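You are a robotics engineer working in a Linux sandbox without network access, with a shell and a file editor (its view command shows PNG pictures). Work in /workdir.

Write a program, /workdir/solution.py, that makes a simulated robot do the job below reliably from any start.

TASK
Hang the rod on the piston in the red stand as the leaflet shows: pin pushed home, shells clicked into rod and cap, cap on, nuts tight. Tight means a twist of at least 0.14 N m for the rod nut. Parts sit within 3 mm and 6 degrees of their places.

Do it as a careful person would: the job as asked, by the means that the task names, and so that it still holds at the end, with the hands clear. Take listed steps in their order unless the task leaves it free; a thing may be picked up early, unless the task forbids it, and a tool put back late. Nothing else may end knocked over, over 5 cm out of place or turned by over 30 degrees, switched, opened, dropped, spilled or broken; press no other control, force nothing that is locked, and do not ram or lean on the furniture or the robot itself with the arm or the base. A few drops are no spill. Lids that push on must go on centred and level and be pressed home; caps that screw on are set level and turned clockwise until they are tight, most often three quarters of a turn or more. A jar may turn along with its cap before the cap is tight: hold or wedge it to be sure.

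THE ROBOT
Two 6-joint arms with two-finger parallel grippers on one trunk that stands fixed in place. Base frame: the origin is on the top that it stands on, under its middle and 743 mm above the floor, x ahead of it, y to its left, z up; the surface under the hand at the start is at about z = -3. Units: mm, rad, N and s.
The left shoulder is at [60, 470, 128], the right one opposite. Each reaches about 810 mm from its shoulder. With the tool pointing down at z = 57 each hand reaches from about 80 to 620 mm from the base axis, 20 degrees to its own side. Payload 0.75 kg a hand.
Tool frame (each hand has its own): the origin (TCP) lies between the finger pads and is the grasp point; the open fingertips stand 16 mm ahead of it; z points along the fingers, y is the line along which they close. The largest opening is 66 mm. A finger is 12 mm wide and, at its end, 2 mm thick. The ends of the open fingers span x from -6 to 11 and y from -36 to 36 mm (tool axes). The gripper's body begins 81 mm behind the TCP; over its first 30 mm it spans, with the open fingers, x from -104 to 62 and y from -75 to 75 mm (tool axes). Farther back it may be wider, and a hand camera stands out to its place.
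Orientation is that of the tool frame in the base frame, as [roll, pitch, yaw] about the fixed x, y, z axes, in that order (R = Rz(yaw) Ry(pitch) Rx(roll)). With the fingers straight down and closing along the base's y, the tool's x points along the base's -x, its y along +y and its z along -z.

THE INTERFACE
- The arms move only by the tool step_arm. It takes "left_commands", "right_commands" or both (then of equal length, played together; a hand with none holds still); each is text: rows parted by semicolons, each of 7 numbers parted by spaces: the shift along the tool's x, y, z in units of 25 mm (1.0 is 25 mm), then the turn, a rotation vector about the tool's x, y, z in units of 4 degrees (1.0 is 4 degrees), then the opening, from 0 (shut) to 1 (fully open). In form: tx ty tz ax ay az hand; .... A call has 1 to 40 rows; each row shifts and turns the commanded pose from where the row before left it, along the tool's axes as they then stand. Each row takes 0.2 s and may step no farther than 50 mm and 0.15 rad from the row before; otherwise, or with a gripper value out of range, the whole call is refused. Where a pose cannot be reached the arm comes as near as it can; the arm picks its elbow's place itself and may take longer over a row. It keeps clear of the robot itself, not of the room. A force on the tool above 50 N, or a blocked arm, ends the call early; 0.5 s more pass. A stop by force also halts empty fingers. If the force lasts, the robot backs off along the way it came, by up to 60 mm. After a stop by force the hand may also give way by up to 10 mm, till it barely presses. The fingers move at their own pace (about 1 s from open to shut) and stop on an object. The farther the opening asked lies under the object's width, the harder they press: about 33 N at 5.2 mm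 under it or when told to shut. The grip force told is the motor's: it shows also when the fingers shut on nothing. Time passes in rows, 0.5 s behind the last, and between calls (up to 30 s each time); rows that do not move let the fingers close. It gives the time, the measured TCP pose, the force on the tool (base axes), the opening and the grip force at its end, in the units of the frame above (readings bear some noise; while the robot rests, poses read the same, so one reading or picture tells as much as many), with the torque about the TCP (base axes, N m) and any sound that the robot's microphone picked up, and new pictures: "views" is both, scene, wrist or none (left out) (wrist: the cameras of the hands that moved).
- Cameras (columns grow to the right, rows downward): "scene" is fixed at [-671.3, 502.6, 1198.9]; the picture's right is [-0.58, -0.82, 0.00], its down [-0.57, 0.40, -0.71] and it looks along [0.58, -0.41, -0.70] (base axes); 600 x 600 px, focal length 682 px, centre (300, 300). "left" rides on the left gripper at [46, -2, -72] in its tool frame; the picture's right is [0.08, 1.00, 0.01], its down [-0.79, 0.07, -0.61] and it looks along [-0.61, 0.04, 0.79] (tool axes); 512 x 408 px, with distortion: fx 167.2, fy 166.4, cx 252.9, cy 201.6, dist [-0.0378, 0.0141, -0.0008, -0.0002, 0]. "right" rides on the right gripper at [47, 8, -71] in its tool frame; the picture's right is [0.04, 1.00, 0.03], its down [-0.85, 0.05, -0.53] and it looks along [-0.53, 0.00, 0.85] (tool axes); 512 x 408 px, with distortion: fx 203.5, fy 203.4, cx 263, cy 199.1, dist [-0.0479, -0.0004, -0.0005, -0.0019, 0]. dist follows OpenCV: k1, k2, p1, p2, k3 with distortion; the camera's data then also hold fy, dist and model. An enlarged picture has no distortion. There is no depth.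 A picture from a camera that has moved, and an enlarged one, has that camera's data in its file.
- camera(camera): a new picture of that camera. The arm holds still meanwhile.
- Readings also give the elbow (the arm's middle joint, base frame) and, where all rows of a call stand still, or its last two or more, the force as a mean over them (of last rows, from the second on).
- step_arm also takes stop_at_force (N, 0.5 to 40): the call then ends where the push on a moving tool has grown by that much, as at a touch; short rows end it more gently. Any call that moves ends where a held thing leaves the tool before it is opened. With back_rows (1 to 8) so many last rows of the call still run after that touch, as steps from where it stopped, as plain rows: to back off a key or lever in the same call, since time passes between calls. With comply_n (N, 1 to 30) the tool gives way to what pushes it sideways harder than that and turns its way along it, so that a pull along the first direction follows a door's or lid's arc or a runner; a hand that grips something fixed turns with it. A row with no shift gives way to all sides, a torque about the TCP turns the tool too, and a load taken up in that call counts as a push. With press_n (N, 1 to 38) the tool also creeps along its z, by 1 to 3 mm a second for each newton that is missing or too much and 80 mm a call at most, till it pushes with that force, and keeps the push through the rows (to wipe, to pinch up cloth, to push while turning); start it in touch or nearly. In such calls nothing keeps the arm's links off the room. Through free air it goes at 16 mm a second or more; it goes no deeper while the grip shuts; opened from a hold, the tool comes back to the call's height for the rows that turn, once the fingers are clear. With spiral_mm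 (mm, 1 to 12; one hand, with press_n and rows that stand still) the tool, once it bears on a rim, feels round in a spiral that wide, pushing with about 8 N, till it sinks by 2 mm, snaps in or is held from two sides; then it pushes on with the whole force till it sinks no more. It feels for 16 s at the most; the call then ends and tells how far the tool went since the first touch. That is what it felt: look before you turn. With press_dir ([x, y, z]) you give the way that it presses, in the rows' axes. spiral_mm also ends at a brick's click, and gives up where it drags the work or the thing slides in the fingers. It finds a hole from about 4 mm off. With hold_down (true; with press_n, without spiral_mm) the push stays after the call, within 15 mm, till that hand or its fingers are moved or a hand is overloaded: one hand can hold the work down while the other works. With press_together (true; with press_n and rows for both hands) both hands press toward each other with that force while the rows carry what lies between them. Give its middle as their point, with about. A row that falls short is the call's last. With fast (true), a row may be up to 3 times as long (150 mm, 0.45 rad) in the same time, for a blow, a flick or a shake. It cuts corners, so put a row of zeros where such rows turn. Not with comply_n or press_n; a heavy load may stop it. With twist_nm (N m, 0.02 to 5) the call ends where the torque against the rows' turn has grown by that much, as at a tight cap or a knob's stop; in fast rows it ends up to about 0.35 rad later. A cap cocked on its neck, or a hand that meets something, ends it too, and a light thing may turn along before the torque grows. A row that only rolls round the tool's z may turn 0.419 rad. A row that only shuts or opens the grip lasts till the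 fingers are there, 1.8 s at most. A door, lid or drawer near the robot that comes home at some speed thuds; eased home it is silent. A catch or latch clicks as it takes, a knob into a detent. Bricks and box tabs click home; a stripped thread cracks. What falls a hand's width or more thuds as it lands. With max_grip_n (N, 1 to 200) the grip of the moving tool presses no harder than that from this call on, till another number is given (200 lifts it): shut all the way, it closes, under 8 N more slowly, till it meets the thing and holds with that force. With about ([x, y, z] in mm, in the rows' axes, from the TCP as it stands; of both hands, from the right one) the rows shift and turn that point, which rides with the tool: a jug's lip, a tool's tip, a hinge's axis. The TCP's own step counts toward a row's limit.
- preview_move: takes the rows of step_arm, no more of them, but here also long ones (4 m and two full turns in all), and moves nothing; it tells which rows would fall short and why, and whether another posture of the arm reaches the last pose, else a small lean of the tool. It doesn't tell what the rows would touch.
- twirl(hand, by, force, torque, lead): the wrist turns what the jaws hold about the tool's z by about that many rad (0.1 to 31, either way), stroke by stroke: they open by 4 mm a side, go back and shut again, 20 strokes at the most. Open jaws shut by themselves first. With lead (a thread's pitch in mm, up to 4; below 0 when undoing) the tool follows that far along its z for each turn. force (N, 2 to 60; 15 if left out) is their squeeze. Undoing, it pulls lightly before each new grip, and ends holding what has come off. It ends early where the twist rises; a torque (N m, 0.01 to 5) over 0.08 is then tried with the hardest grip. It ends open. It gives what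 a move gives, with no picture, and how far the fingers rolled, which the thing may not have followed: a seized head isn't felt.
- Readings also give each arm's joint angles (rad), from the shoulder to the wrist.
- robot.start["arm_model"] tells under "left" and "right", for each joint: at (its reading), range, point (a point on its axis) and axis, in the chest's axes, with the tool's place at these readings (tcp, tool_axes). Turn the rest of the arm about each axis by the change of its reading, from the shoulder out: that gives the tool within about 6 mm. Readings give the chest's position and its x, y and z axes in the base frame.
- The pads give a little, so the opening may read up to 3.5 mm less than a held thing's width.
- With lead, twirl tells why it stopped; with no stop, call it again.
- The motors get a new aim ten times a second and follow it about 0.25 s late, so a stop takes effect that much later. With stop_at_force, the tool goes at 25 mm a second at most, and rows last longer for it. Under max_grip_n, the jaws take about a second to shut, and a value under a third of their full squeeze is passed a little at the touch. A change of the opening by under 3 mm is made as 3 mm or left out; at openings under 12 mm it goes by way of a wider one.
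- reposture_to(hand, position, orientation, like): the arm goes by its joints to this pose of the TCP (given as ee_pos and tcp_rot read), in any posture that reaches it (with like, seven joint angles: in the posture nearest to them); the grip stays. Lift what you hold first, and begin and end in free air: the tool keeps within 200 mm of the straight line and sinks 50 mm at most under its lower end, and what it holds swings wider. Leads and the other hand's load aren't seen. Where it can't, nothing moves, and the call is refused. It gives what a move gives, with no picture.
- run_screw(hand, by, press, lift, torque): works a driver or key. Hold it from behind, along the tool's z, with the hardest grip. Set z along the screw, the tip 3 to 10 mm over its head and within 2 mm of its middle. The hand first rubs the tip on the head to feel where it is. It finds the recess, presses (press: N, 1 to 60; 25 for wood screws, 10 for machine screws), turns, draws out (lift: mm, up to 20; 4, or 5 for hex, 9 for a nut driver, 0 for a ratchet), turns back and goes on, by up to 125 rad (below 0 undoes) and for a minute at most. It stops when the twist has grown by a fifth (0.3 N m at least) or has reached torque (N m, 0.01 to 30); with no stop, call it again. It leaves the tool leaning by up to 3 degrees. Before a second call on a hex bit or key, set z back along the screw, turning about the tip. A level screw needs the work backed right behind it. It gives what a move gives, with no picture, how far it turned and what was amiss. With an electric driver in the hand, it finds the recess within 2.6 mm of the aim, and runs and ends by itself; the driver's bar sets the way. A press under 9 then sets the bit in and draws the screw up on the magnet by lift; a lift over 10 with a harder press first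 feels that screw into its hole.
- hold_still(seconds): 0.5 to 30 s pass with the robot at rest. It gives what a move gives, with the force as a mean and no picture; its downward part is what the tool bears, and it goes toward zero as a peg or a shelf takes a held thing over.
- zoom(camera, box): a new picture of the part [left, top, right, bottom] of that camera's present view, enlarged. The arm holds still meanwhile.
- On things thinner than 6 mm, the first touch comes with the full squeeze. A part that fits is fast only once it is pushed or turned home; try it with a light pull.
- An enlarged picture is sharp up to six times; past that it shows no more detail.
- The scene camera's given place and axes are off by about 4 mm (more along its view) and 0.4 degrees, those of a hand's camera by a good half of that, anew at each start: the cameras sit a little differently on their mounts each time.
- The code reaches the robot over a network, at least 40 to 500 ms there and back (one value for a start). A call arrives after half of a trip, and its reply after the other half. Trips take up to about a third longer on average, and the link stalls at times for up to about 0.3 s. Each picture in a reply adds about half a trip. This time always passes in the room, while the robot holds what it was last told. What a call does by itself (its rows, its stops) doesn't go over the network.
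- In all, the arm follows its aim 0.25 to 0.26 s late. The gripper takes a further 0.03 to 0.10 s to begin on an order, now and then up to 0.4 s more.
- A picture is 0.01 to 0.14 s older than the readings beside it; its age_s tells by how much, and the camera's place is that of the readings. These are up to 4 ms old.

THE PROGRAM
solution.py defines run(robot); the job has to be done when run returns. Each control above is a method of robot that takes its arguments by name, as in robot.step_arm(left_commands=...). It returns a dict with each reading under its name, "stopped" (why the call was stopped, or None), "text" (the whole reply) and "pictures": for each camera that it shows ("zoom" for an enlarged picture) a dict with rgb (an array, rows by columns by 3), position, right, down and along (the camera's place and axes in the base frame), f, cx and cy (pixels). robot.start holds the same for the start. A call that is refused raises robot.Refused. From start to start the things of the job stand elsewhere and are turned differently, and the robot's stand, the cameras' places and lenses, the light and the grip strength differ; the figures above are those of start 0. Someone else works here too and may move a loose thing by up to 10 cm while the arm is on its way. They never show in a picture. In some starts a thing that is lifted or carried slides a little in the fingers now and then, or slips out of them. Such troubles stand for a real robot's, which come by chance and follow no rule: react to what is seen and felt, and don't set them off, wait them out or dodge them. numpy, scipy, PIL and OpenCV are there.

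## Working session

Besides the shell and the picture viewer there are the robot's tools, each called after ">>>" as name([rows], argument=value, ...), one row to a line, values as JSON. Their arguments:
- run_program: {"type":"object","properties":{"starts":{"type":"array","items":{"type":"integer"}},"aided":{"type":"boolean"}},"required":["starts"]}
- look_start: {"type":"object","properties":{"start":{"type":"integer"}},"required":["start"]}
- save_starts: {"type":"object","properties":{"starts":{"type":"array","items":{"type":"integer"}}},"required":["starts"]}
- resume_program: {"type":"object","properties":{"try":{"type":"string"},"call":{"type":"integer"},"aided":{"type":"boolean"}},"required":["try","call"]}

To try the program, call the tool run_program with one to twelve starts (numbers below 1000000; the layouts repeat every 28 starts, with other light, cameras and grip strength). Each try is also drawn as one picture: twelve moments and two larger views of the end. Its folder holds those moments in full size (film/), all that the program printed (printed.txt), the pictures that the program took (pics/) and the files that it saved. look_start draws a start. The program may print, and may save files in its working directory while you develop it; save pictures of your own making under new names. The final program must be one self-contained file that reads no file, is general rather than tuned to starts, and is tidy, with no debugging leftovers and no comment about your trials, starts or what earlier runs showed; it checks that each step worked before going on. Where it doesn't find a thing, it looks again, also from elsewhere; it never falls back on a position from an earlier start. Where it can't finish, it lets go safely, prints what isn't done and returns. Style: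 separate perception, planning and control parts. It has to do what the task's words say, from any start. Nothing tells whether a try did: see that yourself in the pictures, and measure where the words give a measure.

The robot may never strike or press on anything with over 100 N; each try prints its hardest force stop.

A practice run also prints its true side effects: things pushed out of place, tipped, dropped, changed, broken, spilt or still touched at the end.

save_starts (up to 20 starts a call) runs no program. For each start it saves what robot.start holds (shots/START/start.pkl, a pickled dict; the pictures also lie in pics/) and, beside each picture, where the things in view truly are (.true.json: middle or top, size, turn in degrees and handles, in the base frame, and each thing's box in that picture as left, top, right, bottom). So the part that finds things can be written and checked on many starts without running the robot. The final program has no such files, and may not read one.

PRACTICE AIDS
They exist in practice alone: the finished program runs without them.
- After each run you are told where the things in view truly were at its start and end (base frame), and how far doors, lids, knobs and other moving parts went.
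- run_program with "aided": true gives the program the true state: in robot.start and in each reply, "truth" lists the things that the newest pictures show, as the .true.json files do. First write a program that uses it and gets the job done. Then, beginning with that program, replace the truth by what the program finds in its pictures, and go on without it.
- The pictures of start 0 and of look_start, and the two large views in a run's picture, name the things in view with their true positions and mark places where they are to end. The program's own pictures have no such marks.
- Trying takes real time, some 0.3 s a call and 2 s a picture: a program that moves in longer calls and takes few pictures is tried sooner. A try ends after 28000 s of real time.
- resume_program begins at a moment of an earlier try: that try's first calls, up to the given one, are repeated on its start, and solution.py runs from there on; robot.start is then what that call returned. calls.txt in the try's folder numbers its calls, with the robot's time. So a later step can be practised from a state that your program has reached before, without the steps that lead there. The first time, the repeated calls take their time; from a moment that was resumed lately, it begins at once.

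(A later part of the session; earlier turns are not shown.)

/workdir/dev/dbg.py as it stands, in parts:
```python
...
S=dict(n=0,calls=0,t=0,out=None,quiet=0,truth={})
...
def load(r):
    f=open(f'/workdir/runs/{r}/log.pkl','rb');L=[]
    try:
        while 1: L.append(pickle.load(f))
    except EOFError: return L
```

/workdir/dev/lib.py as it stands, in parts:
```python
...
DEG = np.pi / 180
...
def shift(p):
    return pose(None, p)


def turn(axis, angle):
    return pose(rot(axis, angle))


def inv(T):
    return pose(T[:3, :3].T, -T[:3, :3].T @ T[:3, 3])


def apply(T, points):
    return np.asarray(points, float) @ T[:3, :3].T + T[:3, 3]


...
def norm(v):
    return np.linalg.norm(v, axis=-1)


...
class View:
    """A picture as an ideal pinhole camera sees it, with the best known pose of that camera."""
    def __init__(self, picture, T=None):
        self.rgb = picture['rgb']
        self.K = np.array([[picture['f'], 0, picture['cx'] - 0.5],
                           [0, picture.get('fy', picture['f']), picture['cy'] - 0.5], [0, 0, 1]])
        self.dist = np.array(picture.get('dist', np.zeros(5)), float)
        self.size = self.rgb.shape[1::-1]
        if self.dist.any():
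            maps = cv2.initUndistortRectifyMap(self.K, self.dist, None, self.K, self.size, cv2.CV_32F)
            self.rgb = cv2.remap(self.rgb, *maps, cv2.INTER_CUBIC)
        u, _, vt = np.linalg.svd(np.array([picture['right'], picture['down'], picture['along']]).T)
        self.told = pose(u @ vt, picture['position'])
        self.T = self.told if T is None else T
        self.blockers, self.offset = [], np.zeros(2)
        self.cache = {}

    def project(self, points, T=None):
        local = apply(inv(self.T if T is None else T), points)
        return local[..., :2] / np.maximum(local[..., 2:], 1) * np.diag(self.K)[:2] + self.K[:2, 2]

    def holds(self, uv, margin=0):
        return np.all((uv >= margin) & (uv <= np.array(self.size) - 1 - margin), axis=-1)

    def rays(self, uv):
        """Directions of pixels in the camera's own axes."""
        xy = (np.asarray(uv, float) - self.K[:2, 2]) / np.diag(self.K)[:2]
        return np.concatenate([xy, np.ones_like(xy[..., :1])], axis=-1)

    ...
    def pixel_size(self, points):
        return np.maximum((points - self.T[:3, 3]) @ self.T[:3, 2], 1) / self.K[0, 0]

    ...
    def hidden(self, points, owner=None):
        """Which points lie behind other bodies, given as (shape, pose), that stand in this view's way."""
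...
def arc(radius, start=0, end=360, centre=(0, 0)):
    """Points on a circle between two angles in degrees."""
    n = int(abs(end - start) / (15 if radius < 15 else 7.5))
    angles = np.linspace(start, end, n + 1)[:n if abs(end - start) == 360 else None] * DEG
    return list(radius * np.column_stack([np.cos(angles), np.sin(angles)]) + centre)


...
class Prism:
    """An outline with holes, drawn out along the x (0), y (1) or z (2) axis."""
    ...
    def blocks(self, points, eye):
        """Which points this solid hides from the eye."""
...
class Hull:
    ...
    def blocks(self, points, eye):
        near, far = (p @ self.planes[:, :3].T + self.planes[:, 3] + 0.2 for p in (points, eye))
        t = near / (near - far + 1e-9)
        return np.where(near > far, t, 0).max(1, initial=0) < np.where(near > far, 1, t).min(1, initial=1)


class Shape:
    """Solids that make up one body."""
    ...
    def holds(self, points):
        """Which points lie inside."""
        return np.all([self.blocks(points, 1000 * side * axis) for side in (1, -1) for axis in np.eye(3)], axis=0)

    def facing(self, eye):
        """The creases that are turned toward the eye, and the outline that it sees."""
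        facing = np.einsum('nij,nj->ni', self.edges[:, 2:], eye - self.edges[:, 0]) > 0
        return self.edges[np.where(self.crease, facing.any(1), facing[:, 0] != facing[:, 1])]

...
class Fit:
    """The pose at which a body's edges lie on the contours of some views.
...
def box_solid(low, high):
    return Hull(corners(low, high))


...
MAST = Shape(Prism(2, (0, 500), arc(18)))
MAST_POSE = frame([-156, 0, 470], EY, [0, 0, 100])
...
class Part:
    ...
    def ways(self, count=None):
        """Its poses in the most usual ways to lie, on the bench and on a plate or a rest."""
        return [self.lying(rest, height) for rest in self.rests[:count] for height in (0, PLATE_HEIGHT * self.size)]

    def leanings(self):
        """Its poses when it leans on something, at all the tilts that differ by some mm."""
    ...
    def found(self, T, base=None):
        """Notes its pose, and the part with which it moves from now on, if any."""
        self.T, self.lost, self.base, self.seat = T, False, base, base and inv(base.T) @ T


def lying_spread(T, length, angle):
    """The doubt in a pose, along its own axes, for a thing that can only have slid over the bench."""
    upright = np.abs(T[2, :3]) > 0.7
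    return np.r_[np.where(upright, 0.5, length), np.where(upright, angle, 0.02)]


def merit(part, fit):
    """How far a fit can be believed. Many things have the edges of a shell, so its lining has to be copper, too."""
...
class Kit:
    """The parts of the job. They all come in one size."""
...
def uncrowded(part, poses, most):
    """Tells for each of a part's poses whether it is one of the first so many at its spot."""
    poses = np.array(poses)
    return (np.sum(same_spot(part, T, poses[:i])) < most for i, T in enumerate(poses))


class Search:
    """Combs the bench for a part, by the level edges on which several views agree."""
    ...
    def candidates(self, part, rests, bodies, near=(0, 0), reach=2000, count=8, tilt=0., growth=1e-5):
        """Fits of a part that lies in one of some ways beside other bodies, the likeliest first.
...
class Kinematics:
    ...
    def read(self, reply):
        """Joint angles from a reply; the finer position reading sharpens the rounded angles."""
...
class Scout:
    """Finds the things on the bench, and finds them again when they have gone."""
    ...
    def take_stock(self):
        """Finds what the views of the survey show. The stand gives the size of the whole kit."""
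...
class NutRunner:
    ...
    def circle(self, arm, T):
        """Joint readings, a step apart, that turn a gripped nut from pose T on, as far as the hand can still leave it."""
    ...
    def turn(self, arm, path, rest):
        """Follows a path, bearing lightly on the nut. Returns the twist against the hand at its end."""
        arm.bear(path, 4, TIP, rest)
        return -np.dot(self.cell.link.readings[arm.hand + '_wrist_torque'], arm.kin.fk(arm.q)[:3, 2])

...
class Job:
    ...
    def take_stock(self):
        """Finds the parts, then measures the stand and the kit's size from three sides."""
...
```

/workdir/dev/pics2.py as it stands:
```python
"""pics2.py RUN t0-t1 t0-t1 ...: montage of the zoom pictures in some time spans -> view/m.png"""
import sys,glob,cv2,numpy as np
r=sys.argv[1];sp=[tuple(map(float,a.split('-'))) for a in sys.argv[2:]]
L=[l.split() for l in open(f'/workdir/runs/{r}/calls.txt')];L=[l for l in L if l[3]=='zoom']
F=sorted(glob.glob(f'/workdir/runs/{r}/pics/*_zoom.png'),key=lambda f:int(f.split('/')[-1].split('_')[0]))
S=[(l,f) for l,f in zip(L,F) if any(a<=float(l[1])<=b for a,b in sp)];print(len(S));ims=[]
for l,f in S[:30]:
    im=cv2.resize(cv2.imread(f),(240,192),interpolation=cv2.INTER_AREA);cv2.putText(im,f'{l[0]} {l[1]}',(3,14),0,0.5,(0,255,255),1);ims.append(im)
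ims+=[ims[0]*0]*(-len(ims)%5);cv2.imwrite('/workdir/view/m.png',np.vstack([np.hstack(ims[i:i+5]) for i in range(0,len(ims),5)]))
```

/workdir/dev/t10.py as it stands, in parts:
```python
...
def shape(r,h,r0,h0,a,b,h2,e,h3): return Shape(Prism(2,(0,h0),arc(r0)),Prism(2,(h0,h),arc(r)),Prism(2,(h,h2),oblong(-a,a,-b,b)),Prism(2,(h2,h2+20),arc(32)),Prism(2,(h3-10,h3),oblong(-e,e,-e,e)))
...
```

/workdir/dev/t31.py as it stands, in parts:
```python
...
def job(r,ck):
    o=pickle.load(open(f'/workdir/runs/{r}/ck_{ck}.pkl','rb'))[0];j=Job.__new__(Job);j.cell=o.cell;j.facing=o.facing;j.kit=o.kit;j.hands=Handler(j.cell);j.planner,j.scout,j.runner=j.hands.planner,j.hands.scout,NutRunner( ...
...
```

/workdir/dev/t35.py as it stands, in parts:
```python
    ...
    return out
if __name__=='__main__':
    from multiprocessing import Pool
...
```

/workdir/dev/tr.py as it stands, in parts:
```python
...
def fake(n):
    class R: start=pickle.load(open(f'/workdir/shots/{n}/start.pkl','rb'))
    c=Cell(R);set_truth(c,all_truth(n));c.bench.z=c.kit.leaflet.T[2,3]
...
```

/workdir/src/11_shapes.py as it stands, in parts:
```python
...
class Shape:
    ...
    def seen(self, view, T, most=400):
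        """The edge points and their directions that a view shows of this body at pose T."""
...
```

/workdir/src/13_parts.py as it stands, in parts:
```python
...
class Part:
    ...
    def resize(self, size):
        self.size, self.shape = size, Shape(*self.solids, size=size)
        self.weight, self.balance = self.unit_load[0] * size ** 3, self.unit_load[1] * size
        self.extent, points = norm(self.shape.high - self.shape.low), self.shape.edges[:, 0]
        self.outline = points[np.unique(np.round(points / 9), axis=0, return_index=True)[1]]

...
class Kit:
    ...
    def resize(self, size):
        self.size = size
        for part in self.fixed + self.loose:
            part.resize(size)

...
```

```bash
cd /workdir; grep -n "def robot_blocks" -B22 -A14 src/22_space.py; grep -n "def hidden" -A16 src/10_view.py; grep -n "def seen" -A18 src/11_shapes.py; grep -n "def blocks" -A16 src/11_shapes.py; ls shots | tr '\n' ' '; ls shots/21 shots/21/pics; sed -n 1,60p dev/dbg.py | cut -c1-260
```

```text
1-def block(T, low, high, radius=0.):
2-    """A box at pose T, widened by a radius round its own z."""
3-    middle = (np.array(low) + high) / 2
4-    return np.r_[inv(T @ shift(middle))[:3].ravel(), high - middle, radius]
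5-
6-
7-def part_blocks(part):
8-    if part.name != 'leaflet':
9-        return [block(part.T, *box) for box in part.shape.boxes]
10-    (top, half, height), depth = part.shape.boxes[0, 1], part.shape.high[0]
11-    sheet = part.T @ turn(1, np.arctan2(top, height))
12-    return [block(sheet, (-4, -half - 4, 0), (12, half + 4, np.hypot(top, height) + 4)),
13-            block(part.T, (top / 2, -half, 0), (depth, half, height / 2)),
14-            block(part.T, (top * 0.8, -half, 0), (depth, half, height * 0.8)), block(part.T, *part.shape.boxes[1])]
15-
16-
17:def robot_blocks(foot, shoulders):
18-    """The mast, whose foot has the given pose, and the arms' bases."""
19-    blocks = [block(foot, (0, 0, -20), (0, 0, 45), 50), block(foot, (-29, -29, 0), (29, 29, 65), 5),
20-              block(foot, (0, 0, 0), (0, 0, 102), 32), block(foot @ MAST_POSE, (0, 0, 0), (0, 0, 800), 18)]
21-    for x, y, _ in shoulders:
22-        at = shift([x, y, 0])
23-        blocks += [block(at, (-20, -7, 0), (12, 7, 84), 98), block(at, (0, 0, 0), (0, 0, 97), 92),
24-                   block(at, (0, 0, 0), (0, 0, 160), 55), block(at, (-200, -105, -20), (105, 105, 12))]
25-    return blocks
26-
27-
28-def block_distances(blocks, balls):
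29-    """Clearance between each ball (x, y, z, radius) and each block."""
30-    frames = blocks[:, :12].reshape(-1, 4)
31-    d = np.abs(balls[:, :3] @ frames[:, :3].T + frames[:, 3]).reshape(len(balls), -1, 3) - blocks[:, 12:15]
72:    def hidden(self, points, owner=None):
73-        """Which points lie behind other bodies, given as (shape, pose), that stand in this view's way."""
74-        hidden = np.zeros(len(points), bool)
75-        eye = self.T[:3, 3]
76-        sight = unit(points - eye)
77-        for shape, T in self.blockers:
78-            near = norm(np.cross(sight, apply(T, shape.middle) - eye)) < norm(shape.high - shape.middle)
79-            if shape is not owner and near.any():
80-                hidden[near] |= shape.blocks(apply(inv(T), points[near]), apply(inv(T), eye))
81-        return hidden
82-
83-
84-def blur(image, sigma):
85-    return cv2.GaussianBlur(image.astype(np.float32), (0, 0), sigma)
86-
87-
88-def grow(mask, radius):
110:    def seen(self, view, T, most=400):
111-        """The edge points and their directions that a view shows of this body at pose T."""
112-        eye = apply(inv(T), view.T[:3, 3])
113-        edges = self.facing(eye)
114-        edges = edges[view.holds(view.project(apply(T, edges[:, 0])), 3)]
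115-        edges = edges[::len(edges) // (2 * most) + 1]
116-        edges = edges[~self.blocks(edges[:, 0], eye)]
117-        edges = edges[~view.hidden(apply(T, edges[:, 0]), self)]
118-        return edges[:, 0], edges[:, 1]
55:    def blocks(self, points, eye):
56-        """Which points this solid hides from the eye."""
57-        points, eye = points @ self.axes.T, self.axes @ eye
58-        sight = eye - points + 1e-9
59-        ends = np.stack([self.low + 0.2 - points, self.high - 0.2 - points]) / sight
60-        enter, leave = np.maximum(ends.min(0).max(1), 0), np.minimum(ends.max(0).min(1), 1)
61-        hit = enter < leave
62-        t = np.linspace(enter[hit], leave[hit], 24)[..., None]
63-        cells = ((points[hit, :2] + t * sight[hit, :2] - self.low[:2]) * 4 + 2.5).astype(int)
64-        hit[hit] = self.inside[cells[..., 1], cells[..., 0]].any(0)
65-        return hit
66-
67-
68-class Hull:
69-    """The convex solid round some points."""
70-
71-    def __init__(self, points):
--
79:    def blocks(self, points, eye):
80-        near, far = (p @ self.planes[:, :3].T + self.planes[:, 3] + 0.2 for p in (points, eye))
81-        t = near / (near - far + 1e-9)
82-        return np.where(near > far, t, 0).max(1, initial=0) < np.where(near > far, 1, t).min(1, initial=1)
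83-
84-
85-class Shape:
86-    """Solids that make up one body."""
87-
88-    def __init__(self, *solids, size=1.):
89-        self.solids, self.size = solids, size
90-        self.edges = np.concatenate([s.edges for s in solids])
91-        self.edges[:, 0] *= size
92-        self.crease = np.sum(self.edges[:, 2] * self.edges[:, 3], axis=1) < 0.8
93-        self.boxes = size * np.array([[s.edges[:, 0].min(0), s.edges[:, 0].max(0)] for s in solids])
94-        self.low, self.high = self.boxes[:, 0].min(0), self.boxes[:, 1].max(0)
95-        self.corners = corners(self.low, self.high)
--
98:    def blocks(self, points, eye):
99-        return np.any([s.blocks(points / self.size, eye / self.size) for s in self.solids], axis=0)
100-
101-    def holds(self, points):
102-        """Which points lie inside."""
103-        return np.all([self.blocks(points, 1000 * side * axis) for side in (1, -1) for axis in np.eye(3)], axis=0)
104-
105-    def facing(self, eye):
106-        """The creases that are turned toward the eye, and the outline that it sees."""
107-        facing = np.einsum('nij,nj->ni', self.edges[:, 2:], eye - self.edges[:, 0]) > 0
108-        return self.edges[np.where(self.crease, facing.any(1), facing[:, 0] != facing[:, 1])]
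109-
110-    def seen(self, view, T, most=400):
111-        """The edge points and their directions that a view shows of this body at pose T."""
112-        eye = apply(inv(T), view.T[:3, 3])
113-        edges = self.facing(eye)
114-        edges = edges[view.holds(view.project(apply(T, edges[:, 0])), 3)]
0 1 10 1000 1001 1002 1003 1004 1005 1006 1007 1008 1009 1010 1011 1012 1013 1015 1016 1017 1018 1019 1020 11 12 13 14 15 16 17 18 19 2 20 208 21 22 23 24 25 26 27 3 35 37 4 5 7 8 9 shots/21:
pics
start.pkl

shots/21/pics:
000_left.json
000_left.png
000_left.true.json
000_right.json
000_right.png
000_right.true.json
000_scene.json
000_scene.png
000_scene.true.json
"""development hooks: logs, overlays, checkpoints"""
import sys,os,time,pickle,glob,functools,traceback
import lib
from lib import *
np.set_printoptions(precision=2,suppress=True,linewidth=200)
S=dict(n=0,calls=0,t=0,out=None,quiet=0,truth={})
def log(*a): print('[%d %.0fs c%.0f]'%(S['calls'],S['t'],time.process_time()),*[' '.join(str(x).split()) if isinstance(x,np.ndarray) else ('%.2f'%x if isinstance(x,float) else x) for x in a],file=S['out'] or sys.stdout)
def tw(T): return untwist(T)*[1,1,1,57.3,57.3,57.3]
def overlay(f,s=1.):
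    ims=[]
    for e in f.searches:
        v=f.views[e.index];im=cv2.resize((255*(v.rgb/255.)**.7).astype(np.uint8),None,fx=s,fy=s,interpolation=cv2.INTER_CUBIC)
        for (u,w),n,o in zip((e.uv+.5)*s-.5,e.normals,getattr(e,'found',e.length*0)/np.maximum(e.length,1e-3)):
            cv2.line(im,(int((u-1.5*n[1])*16),int((w+1.5*n[0])*16)),(int((u+1.5*n[1])*16),int((w-1.5*n[0])*16)),(0,255,0) if o>.4 else (255,0,255),1,cv2.LINE_AA,4)
        ims.append(im)
    ims+=[v.rgb for i,v in enumerate(f.views) if i not in [e.index for e in f.searches]]
    return np.hstack([cv2.resize(i,(i.shape[1]*410//i.shape[0],410),interpolation=cv2.INTER_AREA) for i in ims[:4]])
class Rec:
    def __init__(s,robot): s.robot=robot;s.start=robot.start;s.Refused=robot.Refused;s.f=open('log.pkl','wb');s.put('start',{},robot.start)
    def __getstate__(s): return {}
    def __setstate__(s,d): pass
    def put(s,n,k,r):
        pickle.dump((n,S['calls'],k,{a:b for a,b in r.items() if a!='pictures'}),s.f);s.f.flush();S['t']=r.get('t',S['t'])
        if r.get('pictures') and r.get('truth'): S['seen']=r['truth'];A=S.setdefault('all',[]);A+=[t for t in r['truth'] if not any(t['name']==o['name'] and norm(np.subtract(t['centre'],o['centre']))<5 for o in A)]
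        x=[l for l in r['text'].split('\n') if not l.startswith(('left_','right_','chest','t:','picture','saved','stops so far')) and 'joints allow' not in l and l.strip()]
        if x and n not in('start','zoom','camera'): log('  >>',n,' | '.join(x)[:300])
    def __getattr__(s,n):
        def f(**k):
            S['calls']+=1;r=getattr(s.robot,n)(**k);s.put(n,k,r);return r
        return f
def wrap_(cls,name,after):
    f=getattr(cls,name)
    @functools.wraps(f)
    def g(self,*a,**k):
        c=S['calls'];r=f(self,*a,**k)
        try: after(self,r,S['calls']-c,*a,**k)
        except Exception as e: log('logerr',name,repr(e))
        return r
    setattr(cls,name,g)
def fit_after(f,r,n,*a,**k):
    if S['quiet']: return
    S['n']+=1;who=sys._getframe(2).f_code.co_name;who=sys._getframe(3).f_code.co_name if who=='measure' else who;c=S.get('cell');nm=[p.name for p in ([c.kit.leaflet,*c.kit.fixed,*c.kit.loose] if c else []) if p.shape is f.shape]
    log('fit%d'%S['n'],who,*nm,'sc',float(f.score),[e.count for e in f.searches],f.x[:6]*[1,1,1,57.3,57.3,57.3],'sl',np.array([norm(f.slides[e.index])*e.pixel for e in f.searches]),*(['k',float(f.size)] if abs(f.size-1)>1e-3 else []))
    if S['out'] and f.views: cv2.imwrite('fit%03d.jpg'%S['n'],overlay(f)[...,::-1])
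def install():
    wrap_(Fit,'__init__',fit_after)
    wrap_(Arm,'settle',lambda a,r,n,T,point=TIP,*x,**k:log('settle',a.hand,n,'err',apply(a.pose(),point)-apply(T,point),'deg',gap(a.pose(),T)[1]*57.3))
    wrap_(Arm,'push',lambda a,r,n,T,d,f,point=TIP,*x,**k:log('push',a.hand,n,'missing',float(r),'e',float(a.effort),'err',apply(a.pose(),point)-apply(T,point),'deg',gap(a.pose(),T)[1]*57.3,'F',a.link.readings[a.hand+'_wrist_force']))
    wrap_(Calibration,'learn',lambda c,r,n,m:norm(m(c.x))>7 and log('cal rejected',c.kin.hand,m(c.x)))
    wrap_(Cell,'travel',lambda c,r,n,a,q,*x:n and log('travel',a.hand,a.q,a.pose()[:3,3].round()))
def begin(robot):
    S['out']=open('out.txt','w',buffering=1);install();return Rec(robot)
def save(obj,name):
    for v in S['cell'].bench.views: v.cache.clear()
    pickle.dump((obj,S['calls'],S['t'],S['n']),open('ck_%s.pkl'%name,'wb'));log('CHECKPOINT',name,'call',S['calls'])
def resume(robot):
    """loads the checkpoint that was saved at this moment of an earlier try"""
    for f in sorted(glob.glob('/workdir/runs/*/ck_*.key'),reverse=True):
        t,p=pickle.load(open(f,'rb'))
        if abs(t-robot.start['t'])<3 and norm(p-np.r_[robot.start['left_ee_pos'],robot.start['right_ee_pos']])<3:
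```

```bash
cd /workdir/dev; cat > t41.py <<'P'
"""overlay of the mast's head on scene pictures"""
from dbg import *
def draw(shapes,ns):
    ims=[]
    for n in ns:
        s=pickle.load(open(f'/workdir/shots/{n}/start.pkl','rb'));v=View(s['pictures']['scene'])
        c=v.project(np.array([[-140.,0,620]]))[0];r=int(130/v.pixel_size(np.array([[-140.,0,620]]))[0]);k=160/r
        M=np.array([[k,0,160-k*c[0]],[0,k,160-k*c[1]]]);im=cv2.warpAffine((255*(v.rgb/255.)**.6).astype(np.uint8),M,(320,320),flags=cv2.INTER_CUBIC)
        for sh,T in shapes:
            for u in v.project(apply(T,sh.facing(apply(inv(T),v.T[:3,3]))[::3,0])):
                cv2.circle(im,tuple((M@[*u,1]).round().astype(int)),0,(0,255,0),-1)
        cv2.putText(im,f'{n} {v.T[:3,3].round().astype(int)}',(3,14),0,0.45,(255,255,0),1);ims.append(im)
    cv2.imwrite('/workdir/view/m.png',np.vstack([np.hstack(ims[i:i+4]) for i in range(0,len(ims),4)])[...,::-1])
if __name__=='__main__':
    P={n:pickle.load(open(f'/workdir/shots/{n}/start.pkl','rb'))['pictures']['scene']['position'] for n in range(28) if n!=6}
    print({n:np.round(p).astype(int).tolist() for n,p in P.items()})
    o=sorted(P,key=lambda n:np.arctan2(P[n][1],-P[n][0]));ns=[o[i] for i in (0,3,7,11,15,19,23,26)];print(ns)
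    draw([(MAST,MAST_POSE),(Shape(box_solid((-40,-60,-20),(40,60,20))),shift([-130,0,680]))],ns)
P
PYTHONPATH=.:$PYTHONPATH python3 t41.py
```

```text
{0: [-671, 503, 1199], 1: [804, 594, 844], 2: [-263, -487, 957], 3: [-138, -494, 932], 4: [-301, -600, 673], 5: [-509, -1020, 1425], 7: [-175, -546, 709], 8: [-608, 633, 1486], 9: [-288, -430, 824], 10: [-302, 709, 784], 11: [-255, 475, 1017], 12: [-711, 559, 928], 13: [-386, -535, 740], 14: [-550, 871, 1572], 15: [-61, -520, 836], 16: [-383, 709, 662], 17: [-298, -468, 778], 18: [-1040, 845, 1215], 19: [-284, -1007, 1001], 20: [-117, 603, 921], 21: [-333, 604, 840], 22: [-319, -778, 1062], 23: [-395, 589, 748], 24: [-1020, -752, 1132], 25: [-268, -1035, 1485], 26: [-318, -476, 598], 27: [-59, 134, 1061]}
[15, 19, 4, 9, 12, 14, 27, 1]
```

View /workdir/view/m.png

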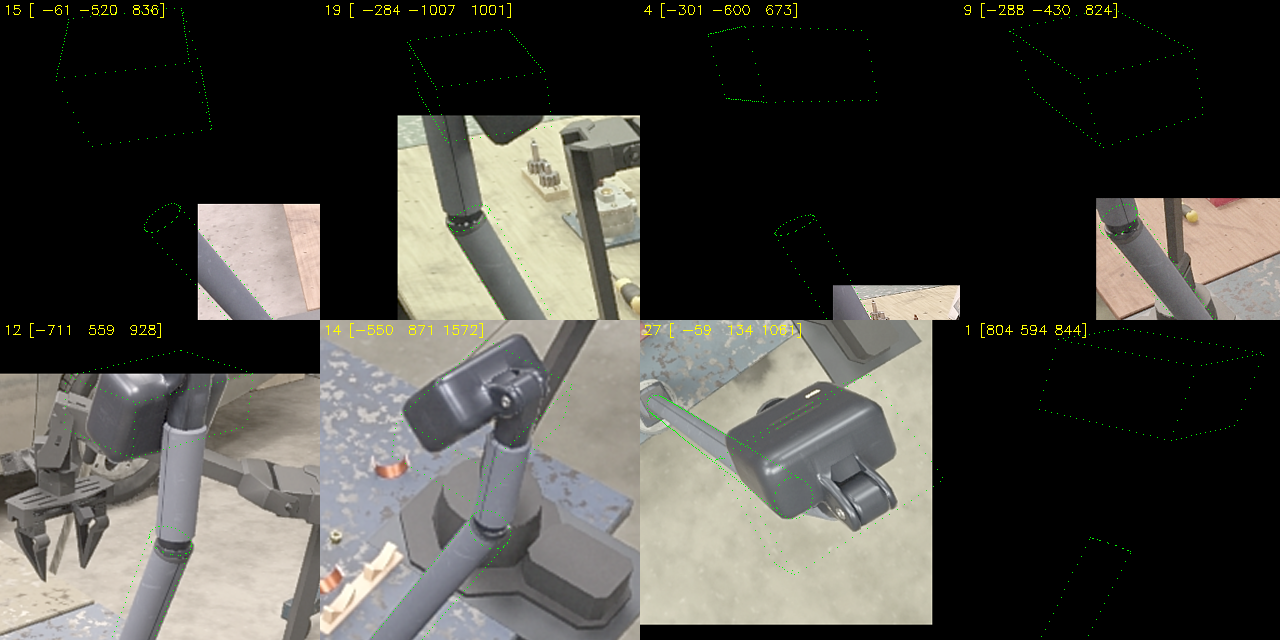

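```bash
cd /workdir/dev; cat > /tmp/t.py <<'P'
from t41 import *
ok=[]
for f in glob.glob('/workdir/shots/*/start.pkl'):
    n=int(f.split('/')[-2]);v=View(pickle.load(open(f,'rb'))['pictures']['scene'])
    if v.holds(v.project(np.array([[-120.,0,730]])),10)[0]: ok.append((np.arctan2(v.T[1,3],-v.T[0,3]),n))
ok=[n for _,n in sorted(ok)];print(ok)
ns=[ok[int(i)] for i in np.linspace(0,len(ok)-1,8)]
H=Shape(box_solid((-38,-50,-24),(38,50,24)))
N=Shape(Prism(2,(0,150),arc(19)))
draw([(H,shift([-108,0,680])@turn(1,45*DEG)),(N,shift([-158,0,575]))],ns)
P
sed -i 's/,0,(0,255,0),-1)/,1,(0,255,0),-1)/; s/\[::3,0\]/[::2,0]/' t41.py; PYTHONPATH=.:$PYTHONPATH python3 /tmp/t.py
```

```text
[25, 1005, 1008, 5, 1019, 24, 0, 1020, 1007, 18, 8, 14, 11, 27]
```

View /workdir/view/m.png

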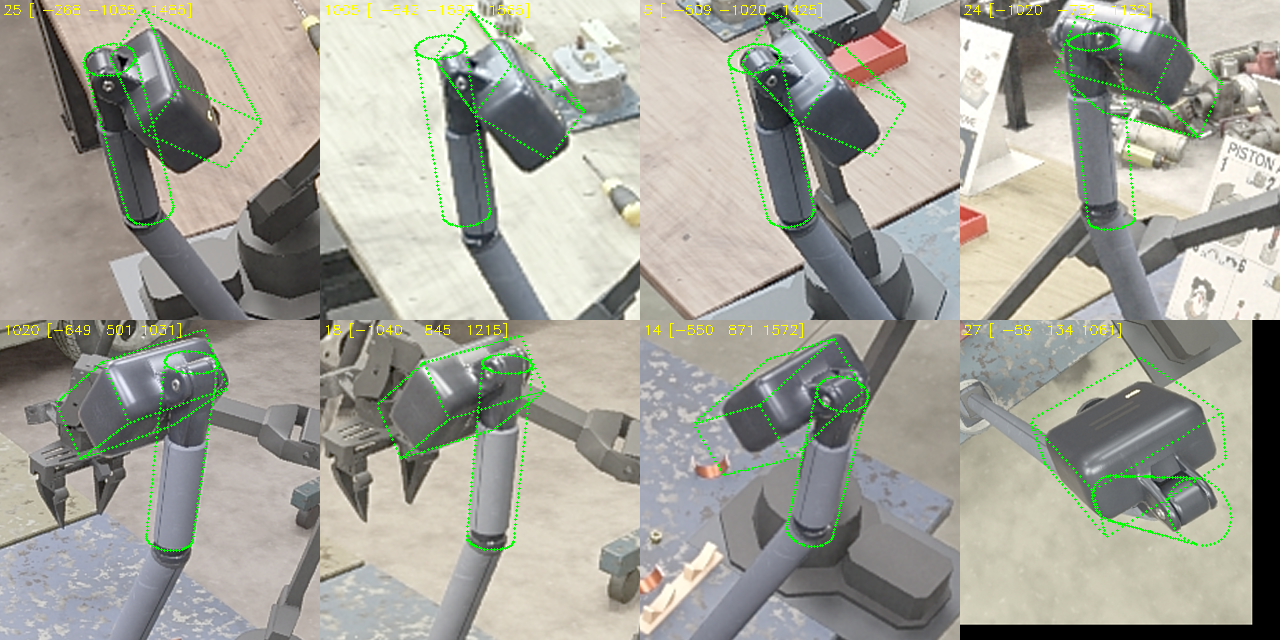

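```bash
cd /workdir; python3 - <<'P'
import glob,re,numpy as np,collections
D=collections.defaultdict(list)
for f in glob.glob('runs/0[56]*/out.txt')+glob.glob('runs/04[4-9]*/out.txt'):
    L=open(f).read().split('\n')
    last={}
    for i,l in enumerate(L):
        m=re.search(r'fit\d+ sight (\w+) sc ([\d.]+) (\[[\d, ]*\])',l)
        if m: last[m[1]]=(float(m[2]),m[3],f.split('/')[1])
        m=re.search(r'grip (\w+) ',l)
        if m and m[1] in last: D[m[1]].append(last.pop(m[1]))
for k,v in D.items():
    s=np.array([x[0] for x in v]);print(k,len(s),np.percentile(s,[0,1,5,25,50]).round(2),sorted(v)[:5])
for f in sorted(glob.glob('runs/05[78]*/out.txt')+glob.glob('runs/060*/out.txt')):
    L=open(f).read().split('\n');o=[]
    for i,l in enumerate(L):
        m=re.search(r'fit\d+ (refit|confirm|test) (\w+) sc ([\d.]+) (\[[\d, ]*\])',l)
        if m: o.append((float(m[3]),m[2],m[4]))
        if 'REFOUND' in l and o:
            if '060' in f: print(f.split('/')[1],max(o),sorted(x[0] for x in o)[::-1][:12])
            o=[]
P
```

```text
shell 136 [0.53 0.54 0.58 0.65 0.7 ] [(0.53, '[142, 101]', '048_start121'), (0.53, '[148, 177]', '058_start232'), (0.55, '[144, 165]', '047_start111'), (0.57, '[130, 121]', '058_start257'), (0.58, '[136, 193]', '044_start98')]
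nut 122 [0.28 0.35 0.41 0.45 0.47] [(0.28, '[132, 115]', '048_start114'), (0.35, '[146, 122]', '057_start232'), (0.36, '[144, 120]', '058_start232'), (0.38, '[136, 10]', '058_start253'), (0.39, '[146, 62]', '060_start261')]
rod 154 [0.4  0.43 0.47 0.5  0.53] [(0.4, '[402, 285, 293]', '058_start249'), (0.41, '[394, 326, 289]', '060_start249'), (0.44, '[174, 356, 191]', '060_start249'), (0.44, '[218, 401]', '058_start259'), (0.45, '[175, 354, 200]', '058_start249')]
pin 72 [0.5  0.5  0.56 0.59 0.64] [(0.5, '[146, 203]', '047_start111'), (0.5, '[152, 142]', '044_start84'), (0.55, '[209, 204]', '058_start259'), (0.56, '[153, 192]', '058_start247'), (0.56, '[153, 200]', '044_start98')]
cap 123 [0.39 0.4  0.44 0.48 0.5 ] [(0.39, '[273, 251, 205]', '058_start249'), (0.4, '[278, 285, 309]', '060_start249'), (0.41, '[269, 267, 154]', '044_start85'), (0.44, '[284, 218, 310]', '048_start120'), (0.44, '[287, 321, 94]', '044_start84')]
piston 40 [0.45 0.46 0.48 0.52 0.55] [(0.45, '[300, 237]', '044_start93'), (0.48, '[291, 318, 196]', '044_start93'), (0.48, '[294, 180]', '060_start261'), (0.48, '[295, 246]', '048_start121'), (0.48, '[296, 182]', '058_start261')]
060_start236 (0.77, 'shell', '[196]') [0.77, 0.77, 0.77, 0.77, 0.7, 0.7, 0.7, 0.7, 0.69, 0.69, 0.54, 0.54]
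060_start236 (0.6, 'shell', '[182, 194, 196]') [0.6, 0.6, 0.6, 0.6, 0.4, 0.39, 0.17, 0.15, 0.15, 0.13, 0.13, 0.12]
060_start261 (0.76, 'shell', '[173, 194]') [0.76, 0.76, 0.76, 0.76, 0.76, 0.75, 0.68, 0.61, 0.57, 0.51, 0.51, 0.46]
060_start264 (0.71, 'shell', '[183, 184]') [0.71, 0.71, 0.71, 0.71, 0.71, 0.71, 0.11, 0.11, 0.1, 0.09, 0.06, 0.05]
060_start265 (0.73, 'shell', '[19]') [0.73, 0.71, 0.63, 0.63, 0.52, 0.51, 0.5, 0.5, 0.48, 0.48, 0.48, 0.46]
060_start267 (0.54, 'rod', '[299, 454]') [0.54, 0.54, 0.24, 0.23, 0.14, 0.14, 0.13, 0.12, 0.1, 0.1, 0.1, 0.09]
060_start267 (0.46, 'nut', '[158, 144]') [0.46, 0.46, 0.46, 0.46, 0.45, 0.45, 0.42, 0.38, 0.38, 0.37, 0.32, 0.31]
060_start269 (0.66, 'shell', '[169, 31]') [0.66, 0.66, 0.66, 0.66, 0.62, 0.62, 0.62, 0.61, 0.5, 0.35, 0.33, 0.32]
```

```bash
cd /workdir; python3 - <<'P'
import glob,re,cv2,numpy as np
ims=[];seen=set()
for f in sorted(glob.glob('runs/0[456]*/out.txt'),reverse=True):
    n=int(f.split('start')[1].split('/')[0])
    if n%28 in seen: continue
    m=re.findall(r'fit(\d+) sight nut sc 0\.[4-9]',open(f).read())
    if not m: continue
    im=cv2.imread(f[:-7]+'fit%03d.jpg'%int(m[0]))
    if im is None: continue
    seen.add(n%28)
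    a=cv2.resize(im[105:305,157:357],(90,90),interpolation=cv2.INTER_AREA);w=im.shape[1];b=cv2.resize(im[165:245,w-245:w-165],(90,90))
    c=np.hstack([a,b]);cv2.putText(c,str(n),(2,12),0,0.4,(0,255,255),1);ims.append(c)
ims+=[ims[0]*0]*(-len(ims)%7);cv2.imwrite('view/m.png',np.vstack([np.hstack(ims[i:i+7]) for i in range(0,len(ims),7)]))
P
grep -n "def nut_solids" -A8 src/13_parts.py; grep -n "def arc" -A6 src/11_shapes.py; sed -n 1,32p src/10_view.py
```

```text
66:def nut_solids():
67-    """A nut, from the underside of its flange. The fingers find it narrowest along x."""
68-    return [Prism(2, (0, 1.5), arc(7.55), arc(4.1)), Prism(2, (1.5, NUT_HEIGHT), arc(6.9)[::4], arc(4.1))]
69-
70-
71-def box_solid(low, high):
72-    return Hull(corners(low, high))
73-
74-
1:def arc(radius, start=0, end=360, centre=(0, 0)):
2-    """Points on a circle between two angles in degrees."""
3-    n = int(abs(end - start) / (15 if radius < 15 else 7.5))
4-    angles = np.linspace(start, end, n + 1)[:n if abs(end - start) == 360 else None] * DEG
5-    return list(radius * np.column_stack([np.cos(angles), np.sin(angles)]) + centre)
6-
7-
# ======================================================================================
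# PERCEPTION
# ======================================================================================

class View:
    """A picture as an ideal pinhole camera sees it, with the best known pose of that camera."""

    def __init__(self, picture, T=None):
        self.rgb = picture['rgb']
        self.K = np.array([[picture['f'], 0, picture['cx'] - 0.5],
                           [0, picture.get('fy', picture['f']), picture['cy'] - 0.5], [0, 0, 1]])
        self.dist = np.array(picture.get('dist', np.zeros(5)), float)
        self.size = self.rgb.shape[1::-1]
        if self.dist.any():
            maps = cv2.initUndistortRectifyMap(self.K, self.dist, None, self.K, self.size, cv2.CV_32F)
            self.rgb = cv2.remap(self.rgb, *maps, cv2.INTER_CUBIC)
        u, _, vt = np.linalg.svd(np.array([picture['right'], picture['down'], picture['along']]).T)
        self.told = pose(u @ vt, picture['position'])
        self.T = self.told if T is None else T
        self.blockers, self.offset = [], np.zeros(2)
        self.cache = {}

    def project(self, points, T=None):
        local = apply(inv(self.T if T is None else T), points)
        return local[..., :2] / np.maximum(local[..., 2:], 1) * np.diag(self.K)[:2] + self.K[:2, 2]

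    def holds(self, uv, margin=0):
        return np.all((uv >= margin) & (uv <= np.array(self.size) - 1 - margin), axis=-1)

    def rays(self, uv):
        """Directions of pixels in the camera's own axes."""
        xy = (np.asarray(uv, float) - self.K[:2, 2]) / np.diag(self.K)[:2]
```

View /workdir/view/m.png

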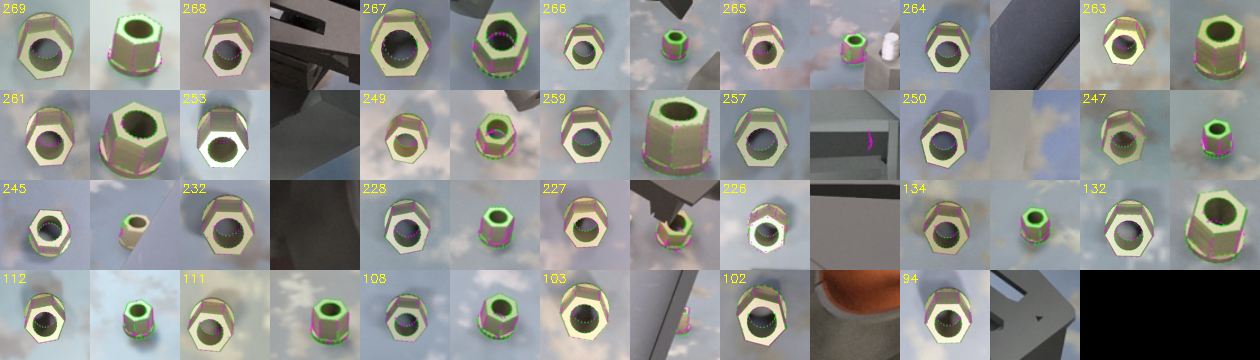

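```bash
cd /workdir/dev; cat > t42.py <<'P'
"""colour of nuts and of the bench in the survey views"""
from t31 import *
out=[];rng=np.random.default_rng(0)
for d in sorted(glob.glob('/workdir/runs/0[456]*/ck_1.pkl'),reverse=True)[:60]:
    r=d.split('/')[-2]
    try: j0=job(r,0);j1=job(r,1)
    except Exception as e: continue
    def col(T,k):
        P=k*np.array([(*p,z) for z in(4,7,10) for p in arc(6.1)[2::4]]);c=[]
        for v in j0.cell.bench.views:
            p=apply(T,P[~nut.shape.blocks(P,apply(inv(T),v.T[:3,3]))]);u=v.project(p[~v.hidden(p)]).round().astype(int);u=u[v.holds(u)]
            if len(u) and np.median(v.pixel_size(p))<2.5: c+=[v.rgb[y,x].astype(float) for x,y in u]
        return np.array(c).reshape(-1,3)
    for nut in j1.kit.nuts:
        if nut.T is None: continue
        c=col(nut.T,nut.size)
        if len(c)<8: continue
        b=[col(shift([*rng.normal(0,60,2),0])@nut.T,nut.size) for _ in range(4)];b=[x for x in b if len(x)>7]
        out.append((r,len(c),[np.mean(c[:,1]>t*c[:,2]) for t in(1.1,1.2,1.3)],[max([np.mean(x[:,1]>t*x[:,2]) for x in b],default=0) for t in(1.1,1.2,1.3)]))
a=np.array([o[2] for o in out]);b=np.array([o[3] for o in out]);print(len(a));print(np.percentile(a,[0,3,10,50],axis=0));print(np.percentile(b,[50,90,97,100],axis=0))
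for o in sorted(out,key=lambda o:o[2][1])[:8]: print(o[:2],np.array(o[2]))
P
time PYTHONPATH=.:$PYTHONPATH python3 t42.py
```

```text
116
[[0.38 0.1  0.  ]
 [0.47 0.15 0.  ]
 [0.61 0.24 0.06]
 [0.85 0.52 0.31]]
[[0.19 0.01 0.  ]
 [0.86 0.37 0.17]
 [0.96 0.59 0.26]
 [1.   0.67 0.45]]
('060_start267', 30) [0.73 0.1  0.  ]
('044_start97', 89) [0.58 0.1  0.  ]
('052_start80', 68) [0.72 0.15 0.07]
('044_start97', 93) [0.42 0.15 0.  ]
('052_start208', 44) [0.59 0.16 0.07]
('060_start261', 85) [0.78 0.16 0.  ]
('058_start261', 84) [0.81 0.17 0.  ]
('048_start152', 38) [0.79 0.18 0.05]
real	0m12.773s
user	0m8.613s
sys	0m1.498s
```

```bash
cd /workdir; python3 dev/pics2.py 061_start273 2160-2166 2220-2246 2272-2274
```

```text
16
```

View /workdir/view/m.png

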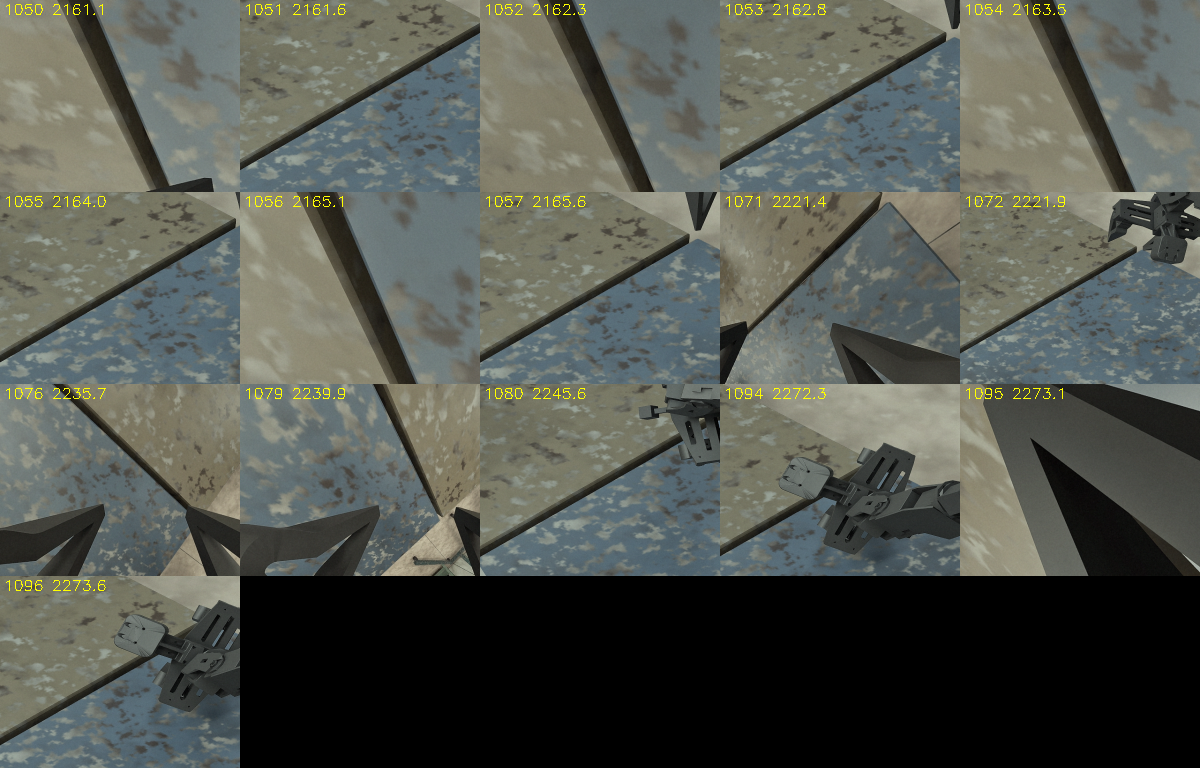

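```bash
cd /workdir/dev; cat t35.py | cut -c1-300; cat > t43.py <<'P'
"""weakest-direction score of true fits (drop data) and of false ones (273)"""
from dbg import *
import json
def weakest(f,p=4):
    D=np.array(arc(1,0,165));o=0
    for s in f.searches:
        w=(s.normals@D.T)**p;o+=((s.found@w)/(s.length@w+1e-6)).min()*s.length.sum()
    return o/max(f.count,1e-6)
R={}
for fn in sorted(glob.glob('/workdir/runs/056_start*/drop*.pkl')):
    d=pickle.load(open(fn,'rb'));print(type(d),len(d),d.keys() if isinstance(d,dict) else [type(x) for x in d]);break
P
PYTHONPATH=.:$PYTHONPATH python3 t43.py; ls /workdir/runs/056_start*/drop*.pkl | wc -l; cat e16.py | cut -c1-250
```

```text
from dbg import *
def test(part,views,T):
    fit=Fit(part.shape,views,T,np.maximum(lying_spread(T,2,6/part.extent),np.repeat([1,0.08],3)),0.6)
    return Fit(part.shape,views,fit.T,np.repeat([1,0.05],3),0.6)
def one(f):
    bench,views,zoom,bodies,part,place,t=pickle.load(open(f,'rb'));n=f[-13:-10]+'/'+f[-5]
    s=Search(bench,views);out='%s %-5s t%3d'%(n,part.name,t['tilt'])
    for ways in [part.ways()+part.leanings()]:
        t0=time.process_time();fits=s.candidates(part,ways,bodies,place,150,50,0.08);fits=[x for x in fits if x.count>part.shape.crease.sum()/2];fits=list(itertools.compress(fits,uncrowded(part,[x.T for x in fits],1)))
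        d=[norm(apply(x.T,part.shape.middle)-t['centre']) for x in fits];good=[i for i,x in enumerate(d) if x<14]
        out+=' | %2.0fs'%(time.process_time()-t0)
        if good: i=good[0];c=test(part,zoom,fits[i].T);out+=' #%d d%2.0f m%.2f c%.2f t%3.0f b%d'%(i,d[i],merit(part,fits[i]),merit(part,c),np.arccos(c.T[2,2])/DEG,buried(c.shape,c.T,bodies))
        else: out+=' MISS'+' '*22
        out+=' false %.2f'%max([merit(part,x) for x,e in zip(fits,d) if e>=14]+[0])
    return out
if __name__=='__main__':
    from multiprocessing import Pool
    F=sorted(glob.glob('/workdir/runs/05[6-9]_start*/drop*.pkl'));sel=[a for a in sys.argv[1:] if '/' in a]
    with Pool(2) as p:
        for o in p.imap(one,[f for f in F if not sel or f[-13:-10]+'/'+f[-5] in sel]): print(o,flush=True)
<class 'tuple'> 7 [<class 'lib.Bench'>, <class 'list'>, <class 'list'>, <class 'list'>, <class 'lib.Part'>, <class 'numpy.ndarray'>, <class 'dict'>]
37
from dbg import *
def run(robot):
    robot=begin(robot);lib.print=lambda *a:log(*a);S['quiet']=1
    j=Job(robot);c=S['cell']=j.cell;kit=j.kit;h=j.hands
    j.attempt(c.calibrate);j.attempt(j.take_stock);c.bench.views=[]
    rng=np.random.default_rng(int(abs(robot.start['left_ee_pos'][0])*10))
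    def drop(part,on,r0,r1):
        m=j.planner.best_take(part,lifting_grasps(part)+fitting_grasps(part));require(m,'no take');a=m[0].arm;h.pick(part,m[0])
        s=c.space(a,alone=True)
        for i in range(400):
            T=turn(2,rng.uniform(-3,3))@turn(0,rng.normal(0,.4))@turn(1,rng.normal(0,.4))@a.pose();p=on.middle()+rot(2,rng.uniform(0,7))[:,0]*rng.uniform(r0,r1)
            T=shift(p-apply(T@a.hold,part.shape.middle))@T
            for z in range(0,200,5):
                q=s.rate([raised(T,z)])[1]
                if q is not None and s.clearance(q)>12 and s.strain(q)<5:
                    c.travel(a,q);c.things();a.carry(None);part.lost=True;a.set_fingers(MAX_WIDTH);a.send([],rest=5);c.rise(a);return
    for n,(part,on,r0,r1) in enumerate([(kit.shells[0],kit.cradle,3,14),(kit.pin,kit.pin_rest,10,30),(kit.shells[1],kit.cap,6,14),(kit.cap,kit.stand,60,75),(kit.rod,kit.stand,60,85)]):
        try:
            j.scout.make_sure(part);drop(part,on,r0,r1)
            place=np.r_[part.middle()[:2],c.bench.z];last,part.T=part.T,None
            bodies=j.scout.bodies(part);views=j.scout.overlook(place)
            name=part.name
            ts=[t for t in S['seen'] if t['name'].endswith(name)];t=min(ts,key=lambda t:norm(t['centre']-place)) if ts else None
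            log('DROPPED',name,place,t)
            if t:
                part.T=shift(t['centre']-part.shape.middle);box=t['centre']+corners(*np.outer([-1,1],[part.extent*.4]*3));c.look_at([part],part.middle());part.T=None;zoom=c.pictures(box)
                pickle.dump((c.bench,views,zoom,bodies,part,place,t),open('drop%d.pkl'%n,'wb'))
                part.T=shift(t['centre']-part.shape.middle)
            else: part.T=last
        except Exception: err();j.recover(True)
    j.withdraw();log('END')
```

```bash
cd /workdir/dev; cat > t43.py <<'P'
"""weakest-direction score of true and false fits"""
from t31 import *
import json
def weakest(f,p):
    D=np.array(arc(1,0,165));o=0
    for s in f.searches:
        w=(s.normals@D.T)**p;o+=((s.found@w)/(s.length@w+1e-6)).min()*s.length.sum()
    return o/max(f.count,1e-6)
def row(tag,part,f,true): return (tag,part.name,bool(true),f.score,merit(part,f),weakest(f,2),weakest(f,6),weakest(f,16),f.count)
def test(part,views,T):
    fit=Fit(part.shape,views,T,np.maximum(lying_spread(T,2,6/part.extent),np.repeat([1,0.08],3)),0.6)
    return Fit(part.shape,views,fit.T,np.repeat([1,0.05],3),0.6)
def drop(f):
    bench,views,zoom,bodies,part,place,t=pickle.load(open(f,'rb'));s=Search(bench,views)
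    fits=s.candidates(part,part.ways()+part.leanings(),bodies,place,150,50,0.08);fits=[x for x in fits if x.count>part.shape.crease.sum()/2];fits=list(itertools.compress(fits,uncrowded(part,[x.T for x in fits],1)))
    d=[norm(apply(x.T,part.shape.middle)-t['centre']) for x in fits];good=[i for i,x in enumerate(d) if x<14][:1]
    return [row('comb',part,x,0) for x,e in zip(fits,d) if e>25][:4]+[r for i in good for r in(row('comb',part,fits[i],1),row('zoom',part,test(part,zoom,fits[i].T),1))]
def stock(r):
    j=job(r,0);S['cell']=j.cell;f=Search.candidates;o=[];truth=j.cell.truth
    def c(s,part,rests,bodies,*a,**k):
        out=f(s,part,rests,bodies,*a,**k)
        if part.name in('nut','shell','cap','rod'):
            for i,x in enumerate(out):
                e=min([norm(apply(x.T,part.shape.middle)-t['centre']) for t in truth if t['name'].endswith(part.name)]+[999])
                if e>40 or(e<8 and i==0): o.append(row('stock',part,x,e<8))
        return out
    Search.candidates=c;j.cell.kit=j.kit=Kit();Scout(j.cell).take_stock();Search.candidates=f;return o
def false273(_):
    r='061_start273';L=[l.split() for l in open(f'/workdir/runs/{r}/calls.txt')];L=[l for l in L if l[3]=='zoom'];o=[]
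    F=sorted(glob.glob(f'/workdir/runs/{r}/pics/*_zoom.png'),key=lambda f:int(f.split('/')[-1].split('_')[0]));nut=Kit().nuts[0];nut.resize(.97);rng=np.random.default_rng(0)
    for l,f in zip(L,F):
        if int(l[0]) in(1050,1052,1054,1056,1304,979,1270,648):
            p=json.load(open(f[:-4]+'.json'));p['rgb']=cv2.imread(f)[...,::-1].copy();v=View(p);d=v.T[:3,:3]@v.rays(np.array(v.size)/2);x=v.T[:3,3]+d*(-2-v.T[2,3])/d[2]
            true=int(l[0]) in(979,1270,648);W=nut.ways()[:1] if true else nut.ways()+nut.leanings();fits=[]
            for i in range(12 if true else 60):
                T=turn(2,rng.uniform(0,7))@W[i%len(W)];T=shift(x+rng.normal(0,2,3)-apply(T,nut.shape.middle))@T;fits.append(test(nut,[v],T))
            o+=[row('273',nut,x,true) for x in sorted(fits,key=lambda x:-x.score)[:1 if true else 3]]
    return o
def one(a): return globals()[a[0]](a[1])
if __name__=='__main__':
    from multiprocessing import Pool
    J=[('false273',0)]+[('stock',d.split('/')[-1]) for d in sorted(glob.glob('/workdir/runs/060_start*'))]+[('drop',f) for f in sorted(glob.glob('/workdir/runs/056_start*/drop*.pkl'))]
    with Pool(2) as p: R=sum(p.map(one,J,1),[])
    pickle.dump(R,open('/tmp/R.pkl','wb'))
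    for k in sorted({r[:3] for r in R}):
        a=np.array([r[3:8] for r in R if r[:3]==k]);print(k,len(a),'min' if k[2] else 'max',a.min(0) if k[2] else a.max(0),'med',np.median(a,0))
P
time OMP_NUM_THREADS=1 OPENBLAS_NUM_THREADS=1 PYTHONPATH=.:$PYTHONPATH python3 t43.py
```

```text
Still running in the background as job /tmp/bash_jobs.1000/736bb7849984 (pid 13146).
```

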